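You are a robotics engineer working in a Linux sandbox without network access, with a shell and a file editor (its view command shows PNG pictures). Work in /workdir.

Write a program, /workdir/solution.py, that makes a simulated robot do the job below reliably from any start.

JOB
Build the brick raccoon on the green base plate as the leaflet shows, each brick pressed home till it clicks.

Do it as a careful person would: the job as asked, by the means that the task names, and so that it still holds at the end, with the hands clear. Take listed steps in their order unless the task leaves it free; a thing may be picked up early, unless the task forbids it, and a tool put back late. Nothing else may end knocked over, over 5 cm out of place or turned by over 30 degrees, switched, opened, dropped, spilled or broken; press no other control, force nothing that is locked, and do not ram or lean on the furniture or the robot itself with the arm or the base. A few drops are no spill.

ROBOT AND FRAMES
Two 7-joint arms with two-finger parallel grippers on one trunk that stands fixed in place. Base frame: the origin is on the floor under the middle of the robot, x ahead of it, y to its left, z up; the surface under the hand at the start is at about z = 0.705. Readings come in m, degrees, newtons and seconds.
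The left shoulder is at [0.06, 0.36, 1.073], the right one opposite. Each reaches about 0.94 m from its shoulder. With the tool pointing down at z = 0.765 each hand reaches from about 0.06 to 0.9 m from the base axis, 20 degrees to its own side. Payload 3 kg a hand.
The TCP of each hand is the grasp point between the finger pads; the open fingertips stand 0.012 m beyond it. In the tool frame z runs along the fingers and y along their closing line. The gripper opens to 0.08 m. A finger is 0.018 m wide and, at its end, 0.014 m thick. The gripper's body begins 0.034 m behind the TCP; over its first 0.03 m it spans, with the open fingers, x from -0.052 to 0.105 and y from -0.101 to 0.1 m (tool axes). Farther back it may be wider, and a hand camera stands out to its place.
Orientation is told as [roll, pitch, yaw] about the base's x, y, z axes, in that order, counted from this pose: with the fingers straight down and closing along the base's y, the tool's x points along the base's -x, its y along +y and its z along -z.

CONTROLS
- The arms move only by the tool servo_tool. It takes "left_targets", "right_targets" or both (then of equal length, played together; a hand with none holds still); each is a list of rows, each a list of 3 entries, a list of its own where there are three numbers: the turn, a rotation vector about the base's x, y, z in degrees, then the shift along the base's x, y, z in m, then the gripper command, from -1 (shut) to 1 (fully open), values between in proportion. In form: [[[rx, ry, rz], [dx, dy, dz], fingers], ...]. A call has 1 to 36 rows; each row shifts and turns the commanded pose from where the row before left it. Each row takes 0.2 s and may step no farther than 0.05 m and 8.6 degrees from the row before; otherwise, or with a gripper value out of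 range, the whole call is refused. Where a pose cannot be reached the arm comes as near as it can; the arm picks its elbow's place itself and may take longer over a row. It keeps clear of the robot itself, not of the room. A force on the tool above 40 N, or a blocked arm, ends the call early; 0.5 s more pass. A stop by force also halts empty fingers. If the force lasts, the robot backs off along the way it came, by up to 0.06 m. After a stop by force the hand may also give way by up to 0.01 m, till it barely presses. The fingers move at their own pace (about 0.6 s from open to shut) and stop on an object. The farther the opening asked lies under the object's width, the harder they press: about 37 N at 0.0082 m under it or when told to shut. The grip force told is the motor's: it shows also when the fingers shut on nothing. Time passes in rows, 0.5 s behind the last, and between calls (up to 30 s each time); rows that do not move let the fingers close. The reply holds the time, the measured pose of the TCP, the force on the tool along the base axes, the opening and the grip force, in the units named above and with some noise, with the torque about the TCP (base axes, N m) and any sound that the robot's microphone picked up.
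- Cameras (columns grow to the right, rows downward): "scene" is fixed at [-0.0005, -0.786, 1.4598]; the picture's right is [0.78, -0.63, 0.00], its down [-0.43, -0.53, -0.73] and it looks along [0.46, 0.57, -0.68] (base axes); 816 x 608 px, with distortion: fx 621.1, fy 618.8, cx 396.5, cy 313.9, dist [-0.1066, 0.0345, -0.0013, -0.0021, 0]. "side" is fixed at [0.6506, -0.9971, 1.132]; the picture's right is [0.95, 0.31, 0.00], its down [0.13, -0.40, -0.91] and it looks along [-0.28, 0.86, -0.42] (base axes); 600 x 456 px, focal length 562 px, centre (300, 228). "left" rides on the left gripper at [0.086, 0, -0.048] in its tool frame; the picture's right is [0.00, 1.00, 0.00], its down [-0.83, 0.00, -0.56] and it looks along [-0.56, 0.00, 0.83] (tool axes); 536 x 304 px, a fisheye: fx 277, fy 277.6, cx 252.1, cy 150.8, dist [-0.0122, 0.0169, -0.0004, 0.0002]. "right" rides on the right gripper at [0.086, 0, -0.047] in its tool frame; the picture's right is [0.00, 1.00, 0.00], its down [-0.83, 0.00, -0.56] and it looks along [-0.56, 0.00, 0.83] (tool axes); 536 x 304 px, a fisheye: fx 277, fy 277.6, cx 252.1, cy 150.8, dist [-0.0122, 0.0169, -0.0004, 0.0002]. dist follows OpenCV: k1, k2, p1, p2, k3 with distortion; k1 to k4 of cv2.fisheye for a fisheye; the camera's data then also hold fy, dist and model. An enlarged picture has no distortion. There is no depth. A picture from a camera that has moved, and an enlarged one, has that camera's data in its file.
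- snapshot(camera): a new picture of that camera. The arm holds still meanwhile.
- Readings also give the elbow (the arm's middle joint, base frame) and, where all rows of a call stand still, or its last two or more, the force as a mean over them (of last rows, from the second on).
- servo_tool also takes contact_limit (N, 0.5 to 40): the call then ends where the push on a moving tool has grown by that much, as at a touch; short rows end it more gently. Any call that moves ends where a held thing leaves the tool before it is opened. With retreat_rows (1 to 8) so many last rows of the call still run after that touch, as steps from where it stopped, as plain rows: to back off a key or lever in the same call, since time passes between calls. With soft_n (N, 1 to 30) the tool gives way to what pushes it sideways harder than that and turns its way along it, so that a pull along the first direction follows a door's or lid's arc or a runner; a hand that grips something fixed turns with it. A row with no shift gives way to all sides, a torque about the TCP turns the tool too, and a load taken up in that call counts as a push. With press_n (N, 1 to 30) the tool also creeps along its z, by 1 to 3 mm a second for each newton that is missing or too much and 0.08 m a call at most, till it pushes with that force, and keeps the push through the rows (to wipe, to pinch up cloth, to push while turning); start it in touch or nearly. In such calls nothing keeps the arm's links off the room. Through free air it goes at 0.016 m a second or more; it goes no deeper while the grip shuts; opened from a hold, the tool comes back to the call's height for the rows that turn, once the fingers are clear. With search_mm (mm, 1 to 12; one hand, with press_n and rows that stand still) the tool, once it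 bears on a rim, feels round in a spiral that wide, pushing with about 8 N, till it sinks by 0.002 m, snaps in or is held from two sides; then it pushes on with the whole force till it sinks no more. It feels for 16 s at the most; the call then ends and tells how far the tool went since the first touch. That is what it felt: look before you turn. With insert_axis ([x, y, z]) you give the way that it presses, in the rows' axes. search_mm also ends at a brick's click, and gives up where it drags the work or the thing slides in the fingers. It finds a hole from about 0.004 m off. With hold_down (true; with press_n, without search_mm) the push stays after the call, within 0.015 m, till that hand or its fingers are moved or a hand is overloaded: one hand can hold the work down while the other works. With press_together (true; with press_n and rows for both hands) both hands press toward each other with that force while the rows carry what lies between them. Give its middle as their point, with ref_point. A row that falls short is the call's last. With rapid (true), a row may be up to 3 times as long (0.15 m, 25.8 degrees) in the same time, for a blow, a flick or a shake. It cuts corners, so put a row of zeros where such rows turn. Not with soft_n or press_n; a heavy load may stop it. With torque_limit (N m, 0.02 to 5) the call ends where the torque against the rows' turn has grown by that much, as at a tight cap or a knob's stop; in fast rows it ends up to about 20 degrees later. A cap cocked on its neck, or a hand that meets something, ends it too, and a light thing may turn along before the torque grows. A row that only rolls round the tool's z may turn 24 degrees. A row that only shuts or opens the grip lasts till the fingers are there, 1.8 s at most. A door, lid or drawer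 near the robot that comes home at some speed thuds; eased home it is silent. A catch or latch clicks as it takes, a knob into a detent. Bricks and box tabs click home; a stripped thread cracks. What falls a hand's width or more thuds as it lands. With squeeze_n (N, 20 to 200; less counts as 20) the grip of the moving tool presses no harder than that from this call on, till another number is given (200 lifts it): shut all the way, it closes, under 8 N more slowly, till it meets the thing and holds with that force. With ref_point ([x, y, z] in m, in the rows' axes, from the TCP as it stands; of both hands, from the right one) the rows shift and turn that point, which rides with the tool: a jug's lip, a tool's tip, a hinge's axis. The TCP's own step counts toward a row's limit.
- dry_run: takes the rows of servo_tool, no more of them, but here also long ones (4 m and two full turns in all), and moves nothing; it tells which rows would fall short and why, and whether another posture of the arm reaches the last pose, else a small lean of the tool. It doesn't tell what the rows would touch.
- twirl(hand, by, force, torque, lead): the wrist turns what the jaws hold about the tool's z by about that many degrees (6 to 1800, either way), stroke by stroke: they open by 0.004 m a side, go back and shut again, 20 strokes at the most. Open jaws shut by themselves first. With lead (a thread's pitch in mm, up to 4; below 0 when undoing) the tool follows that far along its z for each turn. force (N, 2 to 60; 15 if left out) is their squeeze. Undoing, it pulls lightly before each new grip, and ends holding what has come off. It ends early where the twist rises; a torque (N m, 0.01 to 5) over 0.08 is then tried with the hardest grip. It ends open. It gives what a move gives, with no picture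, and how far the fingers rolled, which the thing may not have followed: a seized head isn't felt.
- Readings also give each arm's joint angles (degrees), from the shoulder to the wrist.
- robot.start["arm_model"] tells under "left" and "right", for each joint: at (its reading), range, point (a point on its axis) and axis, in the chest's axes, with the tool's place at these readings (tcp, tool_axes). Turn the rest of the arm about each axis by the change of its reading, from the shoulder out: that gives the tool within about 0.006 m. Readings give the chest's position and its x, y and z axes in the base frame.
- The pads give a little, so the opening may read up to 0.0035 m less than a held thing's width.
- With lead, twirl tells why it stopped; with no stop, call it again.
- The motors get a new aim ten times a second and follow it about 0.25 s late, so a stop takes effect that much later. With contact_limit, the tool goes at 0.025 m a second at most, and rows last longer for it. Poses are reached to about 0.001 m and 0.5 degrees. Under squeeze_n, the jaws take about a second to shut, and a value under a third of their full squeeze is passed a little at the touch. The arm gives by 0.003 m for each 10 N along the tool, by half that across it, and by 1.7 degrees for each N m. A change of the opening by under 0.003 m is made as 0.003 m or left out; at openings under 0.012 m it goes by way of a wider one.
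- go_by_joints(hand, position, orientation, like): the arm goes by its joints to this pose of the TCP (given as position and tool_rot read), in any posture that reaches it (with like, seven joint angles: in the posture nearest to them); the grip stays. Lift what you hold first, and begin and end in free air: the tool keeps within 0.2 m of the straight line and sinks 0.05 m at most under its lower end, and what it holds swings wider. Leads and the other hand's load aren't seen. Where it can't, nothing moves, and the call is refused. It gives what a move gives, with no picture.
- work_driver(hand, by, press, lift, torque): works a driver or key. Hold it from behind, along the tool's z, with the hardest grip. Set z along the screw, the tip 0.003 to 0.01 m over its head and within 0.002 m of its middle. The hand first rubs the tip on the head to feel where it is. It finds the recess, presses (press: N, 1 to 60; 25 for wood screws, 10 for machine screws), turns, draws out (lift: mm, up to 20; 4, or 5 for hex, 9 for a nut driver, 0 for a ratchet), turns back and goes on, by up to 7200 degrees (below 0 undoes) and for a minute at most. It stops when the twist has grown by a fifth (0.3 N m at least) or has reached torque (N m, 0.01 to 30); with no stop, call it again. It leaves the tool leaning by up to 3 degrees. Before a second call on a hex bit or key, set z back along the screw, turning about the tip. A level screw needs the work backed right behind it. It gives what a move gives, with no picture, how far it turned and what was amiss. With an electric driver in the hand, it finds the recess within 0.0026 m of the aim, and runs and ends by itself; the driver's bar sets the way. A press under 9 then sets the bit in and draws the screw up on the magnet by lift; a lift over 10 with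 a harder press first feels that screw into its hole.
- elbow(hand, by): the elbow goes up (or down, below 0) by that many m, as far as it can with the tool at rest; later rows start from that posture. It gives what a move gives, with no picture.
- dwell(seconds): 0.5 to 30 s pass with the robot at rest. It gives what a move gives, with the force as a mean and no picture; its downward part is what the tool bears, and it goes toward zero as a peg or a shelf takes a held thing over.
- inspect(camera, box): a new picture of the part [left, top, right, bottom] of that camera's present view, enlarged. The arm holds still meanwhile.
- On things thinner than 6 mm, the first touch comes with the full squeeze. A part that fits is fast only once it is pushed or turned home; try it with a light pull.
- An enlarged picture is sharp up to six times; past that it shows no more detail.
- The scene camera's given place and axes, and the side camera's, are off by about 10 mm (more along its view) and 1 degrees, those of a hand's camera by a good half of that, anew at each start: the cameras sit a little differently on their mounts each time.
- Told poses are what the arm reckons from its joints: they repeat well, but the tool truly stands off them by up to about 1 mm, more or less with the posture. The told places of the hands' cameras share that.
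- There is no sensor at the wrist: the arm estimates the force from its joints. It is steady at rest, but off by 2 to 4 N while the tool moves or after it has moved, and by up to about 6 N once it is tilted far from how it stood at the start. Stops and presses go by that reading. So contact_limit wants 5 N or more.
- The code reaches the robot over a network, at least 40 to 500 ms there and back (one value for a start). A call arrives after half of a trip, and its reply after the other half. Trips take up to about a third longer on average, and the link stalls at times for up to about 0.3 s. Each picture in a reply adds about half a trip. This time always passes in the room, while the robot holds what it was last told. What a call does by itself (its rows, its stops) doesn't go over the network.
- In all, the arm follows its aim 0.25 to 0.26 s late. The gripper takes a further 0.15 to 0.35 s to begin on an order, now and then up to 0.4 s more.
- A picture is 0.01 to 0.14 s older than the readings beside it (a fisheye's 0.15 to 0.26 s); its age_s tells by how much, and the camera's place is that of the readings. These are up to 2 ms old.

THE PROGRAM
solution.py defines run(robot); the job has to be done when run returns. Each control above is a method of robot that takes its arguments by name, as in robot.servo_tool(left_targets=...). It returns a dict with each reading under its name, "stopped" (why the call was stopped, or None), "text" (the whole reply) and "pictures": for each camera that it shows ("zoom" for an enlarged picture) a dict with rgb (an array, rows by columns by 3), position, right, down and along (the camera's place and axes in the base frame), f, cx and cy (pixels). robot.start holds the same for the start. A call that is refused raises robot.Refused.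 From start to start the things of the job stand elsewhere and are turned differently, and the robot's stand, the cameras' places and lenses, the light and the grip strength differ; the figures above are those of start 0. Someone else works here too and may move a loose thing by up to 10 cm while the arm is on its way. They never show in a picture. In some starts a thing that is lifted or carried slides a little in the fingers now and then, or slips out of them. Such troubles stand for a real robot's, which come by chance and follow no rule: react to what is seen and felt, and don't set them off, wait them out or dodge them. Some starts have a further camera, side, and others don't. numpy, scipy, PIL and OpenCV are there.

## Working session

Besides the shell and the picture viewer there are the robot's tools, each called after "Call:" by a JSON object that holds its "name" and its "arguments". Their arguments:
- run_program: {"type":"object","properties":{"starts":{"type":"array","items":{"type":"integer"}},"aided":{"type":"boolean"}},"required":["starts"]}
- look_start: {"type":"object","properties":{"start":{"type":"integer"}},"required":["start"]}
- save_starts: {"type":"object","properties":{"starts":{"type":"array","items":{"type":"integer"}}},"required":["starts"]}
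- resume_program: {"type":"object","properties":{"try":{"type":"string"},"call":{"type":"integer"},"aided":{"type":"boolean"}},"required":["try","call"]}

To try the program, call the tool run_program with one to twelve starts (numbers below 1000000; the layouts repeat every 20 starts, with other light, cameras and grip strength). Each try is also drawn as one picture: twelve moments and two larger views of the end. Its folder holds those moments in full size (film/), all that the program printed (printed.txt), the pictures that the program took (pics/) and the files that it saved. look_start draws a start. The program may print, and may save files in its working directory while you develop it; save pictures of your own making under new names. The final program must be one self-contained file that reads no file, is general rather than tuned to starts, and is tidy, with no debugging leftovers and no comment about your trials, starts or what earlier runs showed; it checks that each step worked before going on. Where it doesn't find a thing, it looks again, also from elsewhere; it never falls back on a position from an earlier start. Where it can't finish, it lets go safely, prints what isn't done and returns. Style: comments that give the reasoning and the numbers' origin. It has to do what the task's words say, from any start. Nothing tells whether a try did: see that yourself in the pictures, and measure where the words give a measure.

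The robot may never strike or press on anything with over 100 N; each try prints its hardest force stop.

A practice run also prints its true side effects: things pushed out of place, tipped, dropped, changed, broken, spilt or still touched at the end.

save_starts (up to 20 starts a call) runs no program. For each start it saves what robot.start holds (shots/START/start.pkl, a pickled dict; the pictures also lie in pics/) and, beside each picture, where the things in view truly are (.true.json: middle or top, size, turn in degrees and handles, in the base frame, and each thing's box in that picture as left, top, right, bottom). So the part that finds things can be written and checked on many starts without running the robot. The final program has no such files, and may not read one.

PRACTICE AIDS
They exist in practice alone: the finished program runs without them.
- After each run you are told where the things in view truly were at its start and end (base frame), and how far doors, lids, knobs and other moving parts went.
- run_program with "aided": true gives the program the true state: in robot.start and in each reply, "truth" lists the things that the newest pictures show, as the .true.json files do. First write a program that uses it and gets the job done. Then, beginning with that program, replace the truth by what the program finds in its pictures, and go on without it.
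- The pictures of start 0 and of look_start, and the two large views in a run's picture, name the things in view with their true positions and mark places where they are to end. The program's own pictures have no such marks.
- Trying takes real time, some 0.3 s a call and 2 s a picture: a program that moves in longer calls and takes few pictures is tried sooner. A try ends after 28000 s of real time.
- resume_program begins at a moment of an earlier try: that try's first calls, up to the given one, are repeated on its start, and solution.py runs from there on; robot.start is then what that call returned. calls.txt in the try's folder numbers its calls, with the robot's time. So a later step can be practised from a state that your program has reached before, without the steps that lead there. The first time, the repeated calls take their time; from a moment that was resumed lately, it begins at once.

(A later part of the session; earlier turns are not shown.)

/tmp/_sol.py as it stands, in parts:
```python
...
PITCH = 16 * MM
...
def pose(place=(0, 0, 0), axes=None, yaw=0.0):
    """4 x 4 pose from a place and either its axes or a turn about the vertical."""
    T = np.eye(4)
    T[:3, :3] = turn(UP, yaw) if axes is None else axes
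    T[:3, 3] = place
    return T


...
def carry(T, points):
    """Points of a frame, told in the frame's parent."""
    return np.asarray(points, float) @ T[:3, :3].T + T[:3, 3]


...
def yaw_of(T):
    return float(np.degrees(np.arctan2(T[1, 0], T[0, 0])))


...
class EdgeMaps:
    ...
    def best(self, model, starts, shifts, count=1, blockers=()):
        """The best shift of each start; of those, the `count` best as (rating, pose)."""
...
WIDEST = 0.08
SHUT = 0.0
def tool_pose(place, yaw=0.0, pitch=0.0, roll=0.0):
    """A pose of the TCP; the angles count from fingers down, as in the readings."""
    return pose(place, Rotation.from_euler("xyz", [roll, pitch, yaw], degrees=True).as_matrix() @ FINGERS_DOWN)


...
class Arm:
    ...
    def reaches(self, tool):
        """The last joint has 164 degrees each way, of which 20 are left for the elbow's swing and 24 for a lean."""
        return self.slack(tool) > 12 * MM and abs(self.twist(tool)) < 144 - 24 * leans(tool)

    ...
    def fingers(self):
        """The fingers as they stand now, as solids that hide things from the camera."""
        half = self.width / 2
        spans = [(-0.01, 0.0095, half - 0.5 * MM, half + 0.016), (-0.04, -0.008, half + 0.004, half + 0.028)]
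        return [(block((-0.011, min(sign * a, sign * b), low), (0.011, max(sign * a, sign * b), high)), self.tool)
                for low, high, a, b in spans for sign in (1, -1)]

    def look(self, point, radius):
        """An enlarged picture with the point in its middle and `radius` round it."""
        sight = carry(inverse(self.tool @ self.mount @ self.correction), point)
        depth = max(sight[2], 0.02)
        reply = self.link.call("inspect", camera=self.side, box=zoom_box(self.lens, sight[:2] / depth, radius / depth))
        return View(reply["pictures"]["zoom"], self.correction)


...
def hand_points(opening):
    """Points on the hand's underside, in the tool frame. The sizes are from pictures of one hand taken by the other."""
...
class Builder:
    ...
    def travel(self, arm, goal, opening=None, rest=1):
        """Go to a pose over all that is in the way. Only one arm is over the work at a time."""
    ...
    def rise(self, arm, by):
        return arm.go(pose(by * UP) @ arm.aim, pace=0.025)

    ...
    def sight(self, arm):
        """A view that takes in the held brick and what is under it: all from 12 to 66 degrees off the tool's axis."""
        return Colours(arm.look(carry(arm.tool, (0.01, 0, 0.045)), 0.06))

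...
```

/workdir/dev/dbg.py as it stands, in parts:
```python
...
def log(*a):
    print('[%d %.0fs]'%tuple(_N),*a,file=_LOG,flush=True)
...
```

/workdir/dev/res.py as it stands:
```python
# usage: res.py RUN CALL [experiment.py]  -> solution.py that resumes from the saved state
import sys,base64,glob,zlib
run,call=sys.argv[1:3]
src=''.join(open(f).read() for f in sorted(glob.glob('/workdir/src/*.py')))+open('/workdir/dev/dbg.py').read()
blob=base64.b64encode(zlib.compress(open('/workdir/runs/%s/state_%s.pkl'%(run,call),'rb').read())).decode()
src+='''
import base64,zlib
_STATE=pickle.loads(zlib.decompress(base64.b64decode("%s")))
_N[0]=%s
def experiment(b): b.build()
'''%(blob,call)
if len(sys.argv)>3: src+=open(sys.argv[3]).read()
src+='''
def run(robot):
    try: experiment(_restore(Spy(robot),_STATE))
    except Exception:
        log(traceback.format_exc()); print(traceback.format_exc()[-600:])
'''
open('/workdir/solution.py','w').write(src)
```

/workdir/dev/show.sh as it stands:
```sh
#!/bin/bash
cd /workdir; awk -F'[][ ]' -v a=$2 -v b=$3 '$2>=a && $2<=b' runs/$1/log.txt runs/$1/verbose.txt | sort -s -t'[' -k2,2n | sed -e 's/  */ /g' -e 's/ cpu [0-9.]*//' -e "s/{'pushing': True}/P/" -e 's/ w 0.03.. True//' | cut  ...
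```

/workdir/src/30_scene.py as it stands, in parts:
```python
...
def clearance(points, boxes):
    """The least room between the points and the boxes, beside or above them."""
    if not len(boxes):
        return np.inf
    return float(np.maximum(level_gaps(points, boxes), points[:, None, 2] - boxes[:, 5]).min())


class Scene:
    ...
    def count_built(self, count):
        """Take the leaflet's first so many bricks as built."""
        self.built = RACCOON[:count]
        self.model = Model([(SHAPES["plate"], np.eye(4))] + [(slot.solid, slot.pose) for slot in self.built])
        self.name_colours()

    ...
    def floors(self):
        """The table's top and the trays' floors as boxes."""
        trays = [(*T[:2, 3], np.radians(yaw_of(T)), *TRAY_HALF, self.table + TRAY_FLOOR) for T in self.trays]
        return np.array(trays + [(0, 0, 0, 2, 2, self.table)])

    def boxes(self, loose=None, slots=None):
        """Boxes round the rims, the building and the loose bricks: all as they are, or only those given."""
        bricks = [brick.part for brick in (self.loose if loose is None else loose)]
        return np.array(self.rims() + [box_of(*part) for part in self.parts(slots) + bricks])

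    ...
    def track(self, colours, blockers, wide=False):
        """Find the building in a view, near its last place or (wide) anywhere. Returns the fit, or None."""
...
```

```bash
cd /workdir && awk -F'[][ ]' '$2>=503' runs/051_start330/log.txt | grep -E "PRESS|THUMB|heard|FIRM|FILL|finish" | cut -c1-230
```

```text
[522 864s]   PRESS False taken None at (0.1 -0.6) 0.3|0 0.1|3 -0.0|7 -0.0|9 -0.0|14 -0.0|16 -0.0|20 -0.0|23 -0.1|26 -0.1|30 -0.1|32 -0.1|34 0.3|33 -0.0|31 0.1|31 -0.3|30 -0.1|1 -0.1|0 drift (0.6 -1.6)
[524 866s]   THUMB step 8: grey 2x6 at stud -1 False
[545 891s]   PRESS False taken None at (-0.0 -0.1) -0.1|0 -0.2|3 -0.2|6 -0.2|10 -0.2|12 -0.2|16 -0.2|20 -0.2|22 -0.3|27 -0.3|28 -0.3|30 -0.3|31 -0.3|33 0.1|31 -0.3|34 -0.0|33 -0.2|33 -0.0|2 0.1|0 drift (1.3 -1.2)
[567 917s]   PRESS False taken None at (0.0 -0.3) -0.0|-0 -0.1|3 -0.1|6 -0.1|9 -0.1|13 -0.1|16 -0.1|19 -0.1|22 -0.1|25 -0.1|30 -0.1|31 -0.1|32 -0.1|34 0.3|32 -0.1|32 0.1|32 -0.2|31 0.1|1 0.1|1 drift (0.5 0.1)
[589 943s]   PRESS False taken None at (0.2 0.5) 0.1|1 -0.2|4 -0.3|7 -0.3|11 -0.3|14 -0.3|17 -0.3|20 -0.3|23 -0.3|28 -0.3|30 -0.3|30 -0.3|32 -0.3|34 -0.0|33 -0.0|29 0.2|32 -0.0|32 0.2|3 -0.0|2 drift (1.6 -1.0)
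[591 944s]   THUMB step 8: grey 2x6 at stud -1 False
[591 944s]   finish True joined 17 built 18 DOUBT
[610 968s]   PRESS False taken None at (0.5 -0.3) -0.2|3 -0.3|5 -0.3|9 -0.3|13 -0.3|16 -0.3|19 -0.3|22 -0.3|25 -0.3|30 -0.3|31 -0.3|33 -0.3|34 0.1|30 -0.2|28 0.1|29 -0.0|30 0.3|1 0.3|-0 drift (1.1 -0.8)
[632 994s]   PRESS False taken None at (0.1 0.4) -0.1|1 -0.1|4 -0.1|8 -0.1|12 -0.1|14 -0.1|17 -0.1|20 -0.1|24 -0.1|28 -0.1|29 -0.1|31 -0.1|32 -0.1|34 0.1|31 -0.1|32 -0.1|34 0.4|3 19.8|-2 39.7|-2 drift (6.7 -7.3)
[654 1020s]   PRESS False taken None at (0.1 -1.1) 0.1|1 -0.3|2 -0.3|5 -0.3|7 -0.3|12 -0.4|16 -0.4|19 -0.4|22 -0.4|25 -0.4|29 -0.4|31 -0.4|32 -0.4|34 -0.1|32 -0.2|33 0.1|34 0.3|31 0.1|-2 0.1|-2 drift (0.3 -0.1)
[656 1021s]   THUMB step 8: grey 2x6 at stud -1 False
[656 1021s]   THUMB step 6: white 2x6 at stud -1 False
[656 1021s]   THUMB step 3: grey 2x6 at stud -1 False
[656 1021s]   THUMB step 2: black 2x3 at stud +1 False
[656 1021s]   THUMB step 2: black 2x3 at stud -3 False
[656 1021s]   THUMB step 7: black 2x2 at stud +1 False
[656 1021s]   THUMB step 7: black 2x2 at stud -3 False
[656 1021s]   THUMB step 7: grey 2x2 at stud -1 False
[656 1021s]   THUMB step 5: black slope at stud +4 False
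[656 1021s]   THUMB step 5: grey slope at stud +1 False
[656 1021s]   THUMB step 5: grey slope at stud -3 False
[656 1021s]   THUMB step 5: white 2x2 at stud -1 False
[656 1021s]   THUMB step 4: grey 2x2 at stud +4 False
[656 1021s]   THUMB step 4: grey 2x2 at stud +1 False
[656 1021s]   THUMB step 4: grey 2x2 at stud -3 False
[656 1021s]   THUMB step 4: white 2x2 at stud -1 False
[656 1021s]   THUMB step 3: black 2x2 at stud +4 False
[656 1021s]   THUMB step 2: grey 2x2 at stud +4 False
[676 1046s]   PRESS False taken None at (-0.6 1.1) -0.1|1 -0.3|4 -0.3|7 -0.3|10 -0.3|14 -0.3|17 -0.3|21 -0.3|23 -0.3|26 -0.3|30 -0.2|31 -0.2|32 -0.3|34 0.1|33 -0.3|30 -0.1|31 -0.2|31 0.1|-0 0.1|-1 drift (0.3 -0.8)
[699 1073s]   PRESS False taken None at (0.4 -0.5) 0.4|0 -0.0|4 -0.0|6 -0.0|10 -0.0|12 -0.0|17 -0.0|20 -0.0|23 -0.0|25 -0.0|28 -0.0|28 -0.0|31 -0.0|33 -0.0|35 0.2|34 -0.1|33 0.2|34 -0.0|32 0.3|-0 0.3|-2 drift (0.7 0.8)
[718 1095s]   PRESS False taken None at (-0.1 -0.7) -0.2|4 -0.1|4 -0.2|8 -0.2|11 -0.2|15 -0.2|18 -0.2|22 -0.2|24 -0.2|28 -0.2|31 -0.2|32 -0.2|34 0.1|30 -0.1|1 -0.1|-2 -0.1|-2 drift (0.3 -0.0)
[720 1096s]   THUMB step 8: grey 2x6 at stud -1 False
[720 1096s]   THUMB step 6: white 2x6 at stud -1 False
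[720 1096s]   THUMB step 3: grey 2x6 at stud -1 False
[720 1096s]   THUMB step 2: black 2x3 at stud +1 False
[720 1096s]   THUMB step 2: black 2x3 at stud -3 False
[720 1096s]   THUMB step 7: black 2x2 at stud +1 False
[720 1096s]   THUMB step 7: black 2x2 at stud -3 False
[720 1096s]   THUMB step 7: grey 2x2 at stud -1 False
[720 1096s]   THUMB step 5: black slope at stud +4 False
[720 1096s]   THUMB step 5: grey slope at stud +1 False
[720 1096s]   THUMB step 5: grey slope at stud -3 False
[720 1096s]   THUMB step 5: white 2x2 at stud -1 False
[720 1096s]   THUMB step 4: grey 2x2 at stud +4 False
[720 1096s]   THUMB step 4: grey 2x2 at stud +1 False
[720 1096s]   THUMB step 4: grey 2x2 at stud -3 False
[720 1096s]   THUMB step 4: white 2x2 at stud -1 False
[720 1096s]   THUMB step 3: black 2x2 at stud +4 False
[720 1096s]   THUMB step 2: grey 2x2 at stud +4 False
[720 1096s] FIRM done 17 18
[720 1096s] == FILL step 9: black slope at stud -3
[747 1152s]   servo right 2 {} pos [0.7205, 0.0059, 0.8658] F [0.7, -0.7, 12.6] w 0.0304 heard: click | stops so far: 2, the hardest at 40 N
[748 1153s]   PRESS True taken slope at (0.0 -0.0) 3.8|7 3.8|10 1.2|7 0.7|10 -0.5|13 -0.5|1 drift (-0.0 -0.3)
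[751 1156s]   finish True joined 18 built 19 DOUBT
[751 1156s] == FILL step 9: black slope at stud +1
[767 1187s]   servo left 2 {} pos [0.6639, 0.037, 0.8652] F [-0.1, -1.7, 10.9] w 0.0308 heard: click | stops so far: 2, the hardest at 40 N
[768 1188s]   PRESS True taken slope at (-0.5 -0.0) 3.3|6 3.2|10 2.9|13 0.3|11 0.2|0 drift (-0.4 0.0)
[771 1192s]   finish True joined 19 built 20 DOUBT
[789 1215s]   PRESS False taken None at (0.4 0.1) -0.0|1 -0.1|4 -0.1|8 -0.3|11 -0.3|15 -0.3|18 -0.3|22 -0.3|25 -0.3|28 -0.3|31 -0.3|33 -0.1|29 -0.2|30 -0.3|29 -0.0|29 -0.0|1 -0.0|1 drift (0.0 -0.3)
[791 1216s]   THUMB step 8: grey 2x6 at stud -1 False
[791 1216s]   THUMB step 6: white 2x6 at stud -1 False
[791 1216s]   THUMB step 3: grey 2x6 at stud -1 False
[791 1216s]   THUMB step 2: black 2x3 at stud +1 False
[791 1216s]   THUMB step 2: black 2x3 at stud -3 False
[805 1234s]   PRESS False taken None at (-0.2 -0.7) 0.3|0 -0.1|4 -0.2|7 -0.2|10 -0.2|14 -0.2|17 -0.3|22 -0.4|18 -0.3|19 -0.5|19 -0.3|19 -0.1|1 -0.1|0 drift (-0.1 -0.1)
[807 1235s]   THUMB step 9: black slope at stud +1 False
[823 1258s]   PRESS False taken None at (-0.0 -0.9) 0.1|-0 -0.0|3 0.1|6 -0.0|9 -0.1|12 -0.0|16 -0.2|19 -0.2|22 -0.0|19 -0.3|19 0.1|19 -0.0|19 0.2|0 0.2|0 drift (0.4 -0.3)
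[825 1259s]   THUMB step 9: black slope at stud -3 False
[825 1259s]   THUMB step 7: black 2x2 at stud +1 False
[825 1259s]   THUMB step 7: black 2x2 at stud -3 False
[825 1259s]   THUMB step 7: grey 2x2 at stud -1 False
[825 1259s]   THUMB step 5: black slope at stud +4 False
[825 1259s]   THUMB step 5: grey slope at stud +1 False
[825 1259s]   THUMB step 5: grey slope at stud -3 False
[825 1259s]   THUMB step 5: white 2x2 at stud -1 False
[825 1259s]   THUMB step 4: grey 2x2 at stud +4 False
[825 1259s]   THUMB step 4: grey 2x2 at stud +1 False
[825 1259s]   THUMB step 4: grey 2x2 at stud -3 False
[825 1259s]   THUMB step 4: white 2x2 at stud -1 False
[825 1259s]   THUMB step 3: black 2x2 at stud +4 False
[825 1259s]   THUMB step 2: grey 2x2 at stud +4 False
[845 1285s]   PRESS False taken None at (-0.8 0.0) 0.2|1 0.2|4 0.2|8 0.2|10 0.2|13 0.2|18 0.2|21 0.2|24 0.2|27 0.2|30 0.2|32 0.2|33 0.2|35 0.3|32 0.2|33 0.1|31 0.5|32 0.5|1 0.5|1 drift (0.2 -0.2)
[847 1286s]   THUMB step 8: grey 2x6 at stud -1 False
[847 1286s]   THUMB step 6: white 2x6 at stud -1 False
[847 1286s]   THUMB step 3: grey 2x6 at stud -1 False
[847 1286s]   THUMB step 2: black 2x3 at stud +1 False
[847 1286s]   THUMB step 2: black 2x3 at stud -3 False
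[861 1304s]   PRESS False taken None at (-0.3 0.2) 0.3|0 -0.0|4 -0.0|7 -0.0|10 -0.1|15 -0.2|19 -0.2|22 -0.0|19 -0.1|19 -0.2|20 -0.1|19 0.1|1 0.1|1 drift (0.2 0.2)
[863 1305s]   THUMB step 9: black slope at stud +1 False
[878 1326s]   PRESS False taken None at (0.2 0.2) 0.2|2 0.2|4 0.2|9 0.2|12 0.2|14 0.1|18 -0.0|20 -0.0|23 -0.0|21 -0.0|24 0.2|22 -0.0|23 0.2|3 0.2|2 drift (0.9 0.2)
[880 1327s]   THUMB step 9: black slope at stud -3 False
[880 1327s]   THUMB step 7: black 2x2 at stud +1 False
[880 1327s]   THUMB step 7: black 2x2 at stud -3 False
[880 1327s]   THUMB step 7: grey 2x2 at stud -1 False
[880 1327s]   THUMB step 5: black slope at stud +4 False
[880 1327s]   THUMB step 5: grey slope at stud +1 False
[880 1327s]   THUMB step 5: grey slope at stud -3 False
[880 1327s]   THUMB step 5: white 2x2 at stud -1 False
[880 1327s]   THUMB step 4: grey 2x2 at stud +4 False
[880 1327s]   THUMB step 4: grey 2x2 at stud +1 False
[880 1327s]   THUMB step 4: grey 2x2 at stud -3 False
[880 1327s]   THUMB step 4: white 2x2 at stud -1 False
[880 1327s]   THUMB step 3: black 2x2 at stud +4 False
[880 1327s]   THUMB step 2: grey 2x2 at stud +4 False
[880 1327s] FIRM done 19 20
```

```bash
cd /workdir && grep -n "track" runs/051_start330/log.txt | awk -F'[][ ]' '$2>=700 && $2<=725' | cut -c1-140; bash dev/show.sh 051_start330 716 722 160; for s in 332 333 334 335 336 337 338 339; do echo $s $(awk '/FILL step 8/{f=1} /FILL step 9/{if(f){print $1; exit}} f&&/PRESS/{printf "%s %s %s; ",$4,$5,$6}' runs/051_start$s/log.txt); done
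```

```text
304:[701 1074s]   track {} ('q 0.76', '(0.6767 0.0300 0.7053 y150.1)', 'tilt', [0.12, -0.35], 'last 0.79') cpu 0.9
307:[720 1096s]   track {} ('q 0.77', '(0.6776 0.0304 0.7056 y150.1)', 'tilt', [0.09, -0.32], 'last 0.79') cpu 0.9
[716 1093s] servo right 2 {} pos [0.6907, 0.0228, 0.8629] F [-1.5, -0.7, 1.3] w 0.0 stops so far: 2, the hardest at 40 N | stopped in row 2 (right hand): the fo
[716 1093s] right 2 P tool [690.7 22.8 862.9] aim-tool [0. 0. 0.] [0. 0. 0.] F [-1.5 -0.7 1.3] w 0.0 False J 17
[717 1094s] right 2 P tool [690.9 21.8 862.9] aim-tool [-0.31 0.24 0. ] [-0.09 0.05 -0. ] F [-0.6 -0.5 -2.1] w 0.0 True J 17
[718 1095s] PRESS False taken None at (-0.1 -0.7) -0.2|4 -0.1|4 -0.2|8 -0.2|11 -0.2|15 -0.2|18 -0.2|22 -0.2|24 -0.2|28 -0.2|31 -0.2|32 -0.2|34 0.1|30 -0.1|1 -0.
[718 1095s] right 2 P tool [690.9 21.9 862.9] aim-tool [ 0. -0.1 0. ] [-0. 0. 0.] F [-0.7 -0.6 -2. ] w 0.0 True J 17
[719 1096s] right 2 {} tool [691.4 21.8 874.3] aim-tool [-0.33 0. 0.39] [-0. 0. 0.] F [ 1.2 -2.3 0.5] w 0.0 True J 17
[720 1096s] track {} ('q 0.77', '(0.6776 0.0304 0.7056 y150.1)', 'tilt', [0.09, -0.32], 'last 0.79')
[720 1096s] THUMB step 8: grey 2x6 at stud -1 False
[720 1096s] THUMB step 6: white 2x6 at stud -1 False
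[720 1096s] THUMB step 3: grey 2x6 at stud -1 False
[720 1096s] THUMB step 2: black 2x3 at stud +1 False
[720 1096s] THUMB step 2: black 2x3 at stud -3 False
[720 1096s] THUMB step 7: black 2x2 at stud +1 False
[720 1096s] THUMB step 7: black 2x2 at stud -3 False
[720 1096s] THUMB step 7: grey 2x2 at stud -1 False
[720 1096s] THUMB step 5: black slope at stud +4 False
[720 1096s] THUMB step 5: grey slope at stud +1 False
[720 1096s] THUMB step 5: grey slope at stud -3 False
[720 1096s] THUMB step 5: white 2x2 at stud -1 False
[720 1096s] THUMB step 4: grey 2x2 at stud +4 False
[720 1096s] THUMB step 4: grey 2x2 at stud +1 False
[720 1096s] THUMB step 4: grey 2x2 at stud -3 False
[720 1096s] THUMB step 4: white 2x2 at stud -1 False
[720 1096s] THUMB step 3: black 2x2 at stud +4 False
[720 1096s] THUMB step 2: grey 2x2 at stud +4 False
[720 1096s] FIRM done 17 18
[720 1096s] == FILL step 9: black slope at stud -3
[720 1096s] PLAN step 9: black slope at stud -3 -> ('right', 'black', 'slope', '(0.5736 -0.3083 0.7096 y94.5)', 'grip', [0.0, 0.0, 19.5], 'open 41', 'cost 7.6',
[721 1101s] right 15 {} tool [ 573.6 -309. 818.5] aim-tool [-0.02 0.46 0.42] [-0. 0.06 0.17] F [ 1.3 0.7 -1.1] w 0.0409 True J 17
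[722 1101s] notice [] patches 2 missing []
332 False taken 2x6; False taken None; True taken None; [506
333 False taken 2x6; False taken None; True taken None; [601
334 False taken 2x6; False taken None; True taken None; [555
335 True taken 2x6; [452
336 True taken 2x6; [475
337 False taken 2x6; False taken None; True taken None; [471
338 False taken 2x6; False taken None; True taken None; [537
339 False taken 2x6; False taken None; True taken None; [470
```

```bash
cd /workdir && cat > dev/e_seams.py <<'E'
def seams(b,tag):
    sc=b.scene; point=carry(sc.plate,(-PITCH,0,0.105)); best=None
    for side,arm,pitch,dy in itertools.product((1,-1),b.arms,(-48,-40,-30),(0,20,-20,40,-40)):
        tool=tool_pose((0,0,0),yaw_of(sc.plate)+90*side+dy,pitch); cam=tool@arm.mount
        tool=pose(point-0.2*cam[:3,2]-cam[:3,3])@tool
        if arm.reaches(tool) and clearance(carry(tool,hand_points(WIDEST)),np.vstack([sc.boxes(),sc.clutter,sc.floors()]))>0.012:
            c=pitch+abs(dy)/2
            if best is None or c<best[0]: best=(c,arm,tool,pitch,dy)
    _,arm,tool,pitch,dy=best
    ok=b.travel(arm,tool,WIDEST,rest=3); ims=[]
    for x in (-3,1):
        ims.append(arm.look(carry(sc.plate,(x*PITCH,0,0.105)),0.035).rgb[::-1,::-1,::-1].astype(np.uint8))
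    cv2.imwrite(tag+'.png',np.hstack(ims)); log('view',arm.side,pitch,dy,ok)
def wake_at(b,n,side,plate=None):
    for a in b.arms: a.reply=b.link.start; a.aim=a.tool
    b.active=arm=b.arms[side=='right']; arm.opening=max(arm.width,0) if arm.width>0.005 else SHUT
    b.scene.count_built(n)
    if plate: b.scene.plate=pose((plate[0],plate[1],b.scene.table),yaw=plate[2])
    b.rise(arm,0.03)
    b.scene.track(b.sight(arm),arm.fingers())
E
cat dev/e_seams.py > /tmp/exp.py; cat >> /tmp/exp.py <<'E'
def experiment(b):
    wake_at(b,18,'right',(0.6776,0.0304,150.1)); seams(b,'s')
E
python dev/res.py 051_start330 441 /tmp/exp.py
```

```text
(no output)
```

Call:
{"name": "resume_program", "arguments": {"try": "051_start330", "call": 719}}

```text
start 330: the program ran to its end; ended at 1107 s after 6 calls; force stops 1, the hardest at 40 N; side effects: none; picture: runs/053_start330/film.png
truly, at the start (base frame, m): green base plate middle [0.659, 0.022, 0.71], turned 153.0 degrees; black two-by-three brick middle [0.64, -0.253, 0.722], turned -91.0 degrees; black two-by-three brick middle [0.618, -0.379, 0.722], turned 5.0 degrees; grey two-by-two brick middle [0.579, 0.271, 0.722], turned 87.0 degrees; grey two-by-six brick middle [0.511, -0.214, 0.722], turned 89.0 degrees; black two-by-two brick middle [0.426, 0.331, 0.717], turned -90.0 degrees; grey two-by-two brick middle [0.566, 0.486, 0.717], turned 2.0 degrees; white two-by-two brick middle [0.52, -0.063, 0.717], turned -42.0 degrees; grey two-by-two brick middle [0.642, -0.32, 0.722], turned -159.0 degrees; grey two-by-two brick middle [0.641, -0.178, 0.722], turned -94.0 degrees; grey two-by-two sloped brick middle [0.479, 0.523, 0.717], turned -45.0 degrees; white two-by-two brick middle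 [0.435, 0.14, 0.717], turned 50.0 degrees; grey two-by-two sloped brick middle [0.543, -0.378, 0.722], turned -84.0 degrees; black two-by-two sloped brick middle [0.573, -0.309, 0.722], turned 94.0 degrees; white two-by-six brick middle [0.642, 0.241, 0.722], turned -89.0 degrees; black two-by-two brick middle [0.509, -0.301, 0.722], turned -100.0 degrees
truly, at the end (base frame, m): green base plate middle [0.677, 0.03, 0.71], turned 150.0 degrees; black two-by-three brick middle [0.723, 0.013, 0.723], turned 60.0 degrees; black two-by-three brick middle [0.667, 0.045, 0.723], turned 60.0 degrees; grey two-by-two brick middle [0.622, 0.062, 0.761], turned 150.0 degrees; grey two-by-six brick middle [0.691, 0.022, 0.838], turned 150.0 degrees; black two-by-two brick middle [0.622, 0.062, 0.742], turned -120.0 degrees; grey two-by-two brick middle [0.663, 0.038, 0.761], turned -30.0 degrees; white two-by-two brick middle [0.691, 0.022, 0.761], turned 60.0 degrees; grey two-by-two brick middle [0.691, 0.022, 0.819], turned -30.0 degrees; grey two-by-two brick middle [0.719, 0.006, 0.761], turned -30.0 degrees; grey two-by-two sloped brick middle [0.663, 0.038, 0.781], turned 150.0 degrees; white two-by-two brick middle [0.691, 0.022, 0.781], turned 150.0 degrees; grey two-by-two sloped brick middle [0.719, 0.006, 0.781], turned -30.0 degrees; black two-by-two sloped brick middle [0.573, -0.309, 0.722], turned 94.0 degrees; white two-by-six brick middle [0.691, 0.022, 0.8], turned -30.0 degrees; black two-by-two brick middle [0.719, 0.006, 0.819], turned -30.0 degrees
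```

```bash
cd /workdir && cat dev/e_seams.py > /tmp/exp.py; cat >> /tmp/exp.py <<'E'
def experiment(b):
    seams(b,'s')
E
python dev/res.py 051_start335 452 /tmp/exp.py
```

```text
(no output)
```

Call:
{"name": "resume_program", "arguments": {"try": "051_start335", "call": 452}}

```text
start 335: the program ran to its end; ended at 768 s after 4 calls; force stops 0; side effects: none; picture: runs/054_start335/film.png
truly, at the start (base frame, m): green base plate middle [0.522, 0.06, 0.71], turned 77.0 degrees; black two-by-three brick middle [0.535, -0.274, 0.722], turned 81.0 degrees; black two-by-three brick middle [0.563, -0.36, 0.722], turned -155.0 degrees; grey two-by-two brick middle [0.479, 0.321, 0.722], turned 87.0 degrees; grey two-by-six brick middle [0.39, 0.076, 0.717], turned 180.0 degrees; black two-by-two brick middle [0.537, 0.569, 0.717], turned -104.0 degrees; grey two-by-two brick middle [0.438, 0.439, 0.722], turned 175.0 degrees; white two-by-two brick middle [0.389, -0.273, 0.722], turned 141.0 degrees; grey two-by-two brick middle [0.394, -0.445, 0.717], turned -98.0 degrees; grey two-by-two brick middle [0.503, -0.125, 0.722], turned -54.0 degrees; grey two-by-two sloped brick middle [0.366, 0.53, 0.717], turned 8.0 degrees; white two-by-two brick middle [0.329, 0.434, 0.717], turned -171.0 degrees; grey two-by-two sloped brick middle [0.496, -0.449, 0.717], turned -42.0 degrees; black two-by-two sloped brick middle [0.473, -0.259, 0.722], turned 94.0 degrees; white two-by-six brick middle [0.541, 0.291, 0.722], turned -89.0 degrees; black two-by-two brick middle [0.444, -0.144, 0.722], turned -121.0 degrees
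truly, at the end (base frame, m): green base plate middle [0.529, 0.058, 0.71], turned 76.0 degrees; black two-by-three brick middle [0.525, 0.009, 0.723], turned 166.0 degrees; black two-by-three brick middle [0.54, 0.071, 0.723], turned 166.0 degrees; grey two-by-two brick middle [0.517, 0.011, 0.762], turned -14.0 degrees; grey two-by-six brick middle [0.525, 0.042, 0.742], turned 76.0 degrees; black two-by-two brick middle [0.545, 0.12, 0.742], turned 76.0 degrees; grey two-by-two brick middle [0.533, 0.073, 0.762], turned 166.0 degrees; white two-by-two brick middle [0.525, 0.042, 0.781], turned 166.0 degrees; grey two-by-two brick middle [0.545, 0.12, 0.762], turned -104.0 degrees; grey two-by-two brick middle [0.525, 0.042, 0.819], turned -14.0 degrees; grey two-by-two sloped brick middle [0.533, 0.073, 0.781], turned 76.0 degrees; white two-by-two brick middle [0.525, 0.042, 0.762], turned 76.0 degrees; grey two-by-two sloped brick middle [0.517, 0.011, 0.781], turned -104.0 degrees; black two-by-two sloped brick middle [0.544, 0.12, 0.781], turned 76.0 degrees; white two-by-six brick middle [0.525, 0.042, 0.8], turned -104.0 degrees; black two-by-two brick middle [0.517, 0.011, 0.819], turned -104.0 degrees
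```

```bash
cd /workdir && ls -d runs/05[34]*; python - <<'E'
import cv2,glob,numpy as np
ims=[cv2.resize(cv2.imread(f),(1800,900),interpolation=cv2.INTER_CUBIC)[150:850] for f in sorted(glob.glob('runs/05[34]*/s.png'))]
im=np.vstack(ims); cv2.imwrite('view/a.png',(255*(im/255)**0.7).astype(np.uint8))
E
```

```text
runs/053_start330
runs/054_start335
```

View /workdir/view/a.png

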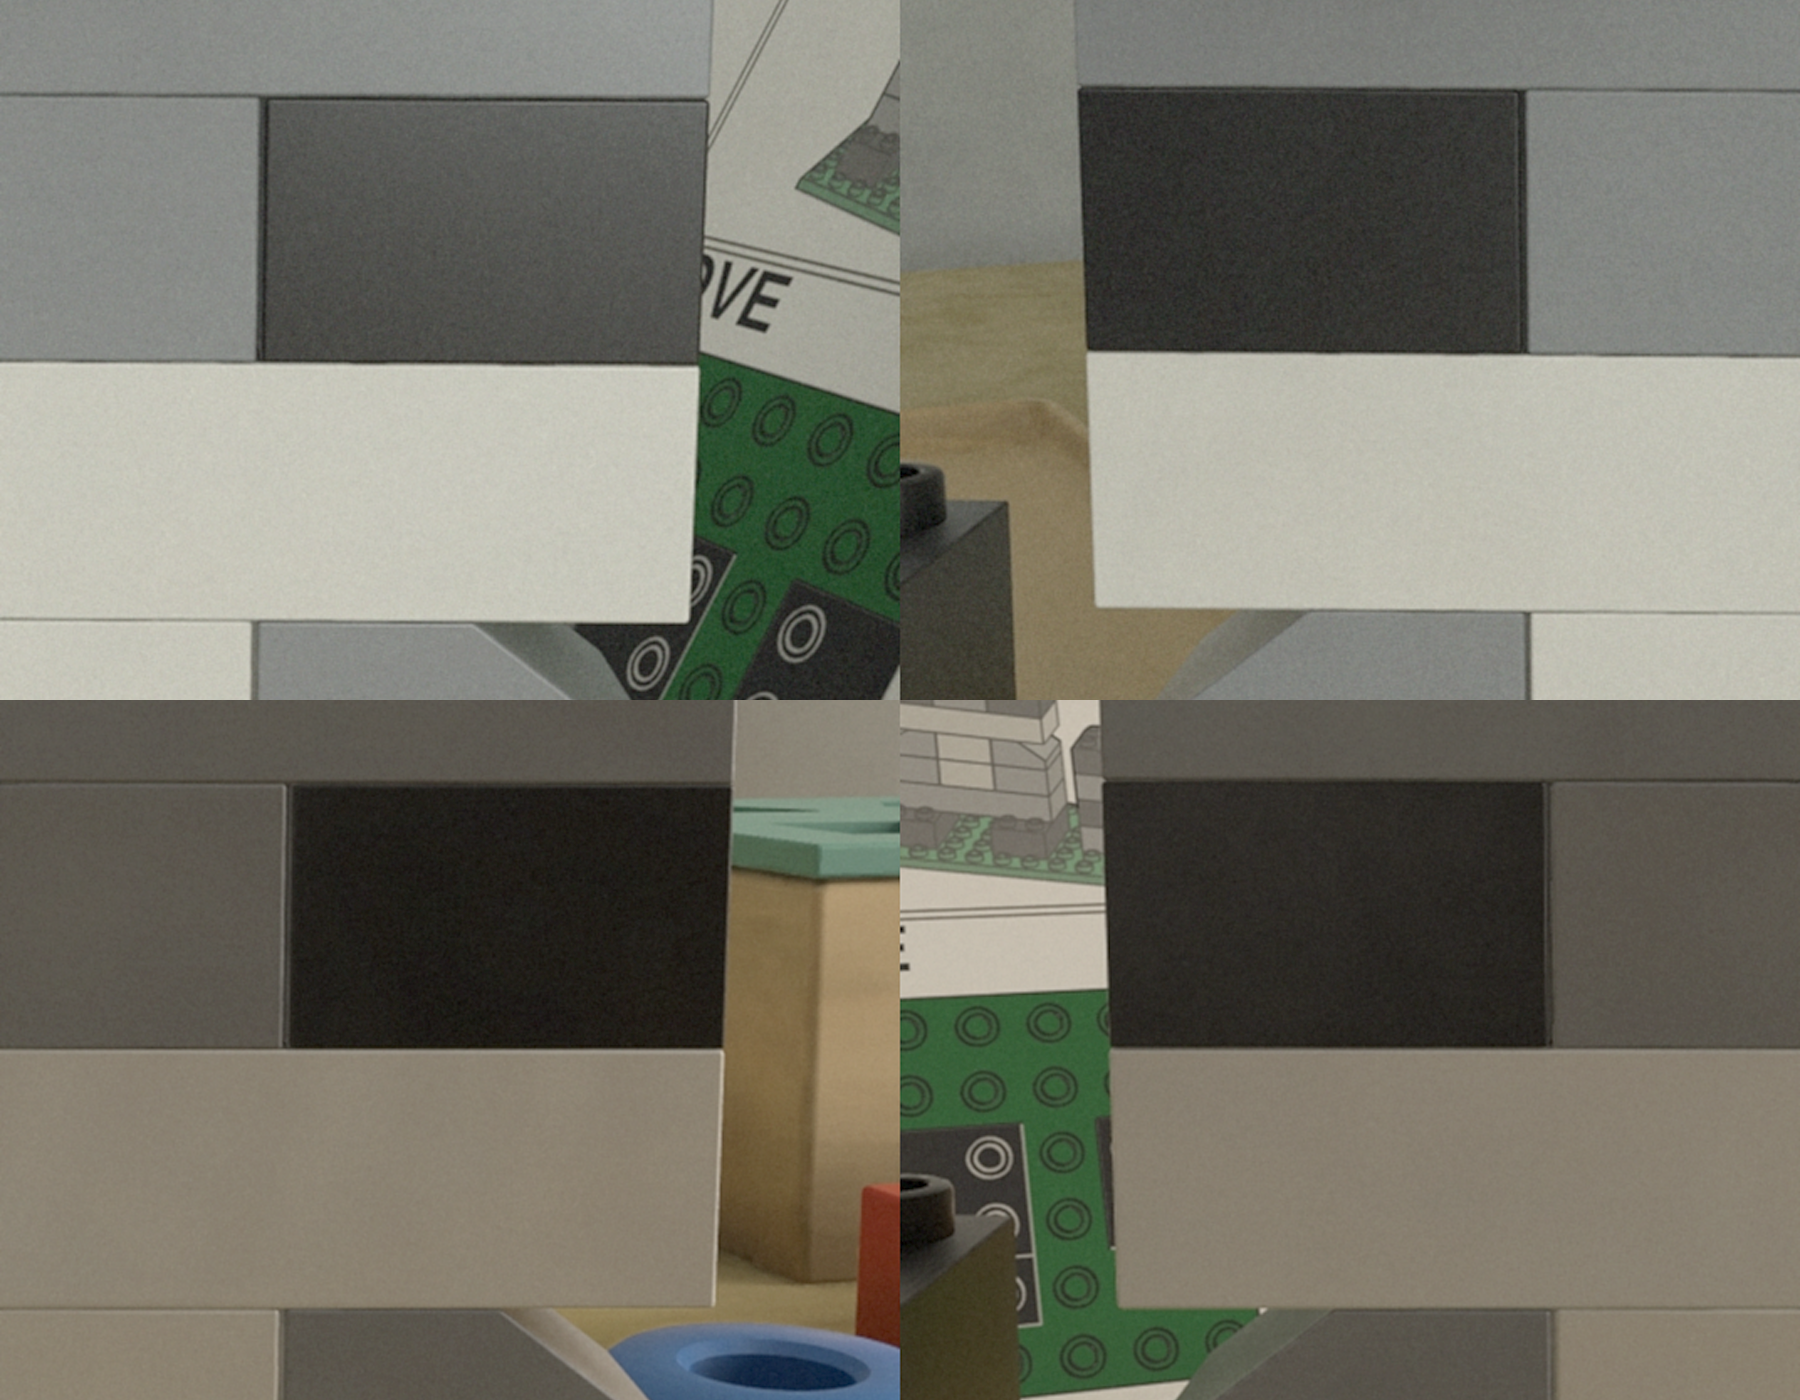

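```bash
cd /workdir && python - <<'E'
import cv2,glob,numpy as np
fs=['runs/052_start330/s_-1_45_x1.png','runs/052_start330/s_-1_45_x-3.png','runs/052_start330/s_1_45_x1.png','runs/052_start330/s_1_45_x-3.png']
ims=[cv2.resize(cv2.imread(f),(900,900),interpolation=cv2.INTER_CUBIC)[::-1,::-1] for f in fs]
im=np.vstack([np.hstack(ims[:2]),np.hstack(ims[2:4])]); cv2.imwrite('view/a.png',(255*(im/255)**0.6).astype(np.uint8))
E
```

```text
(no output)
```

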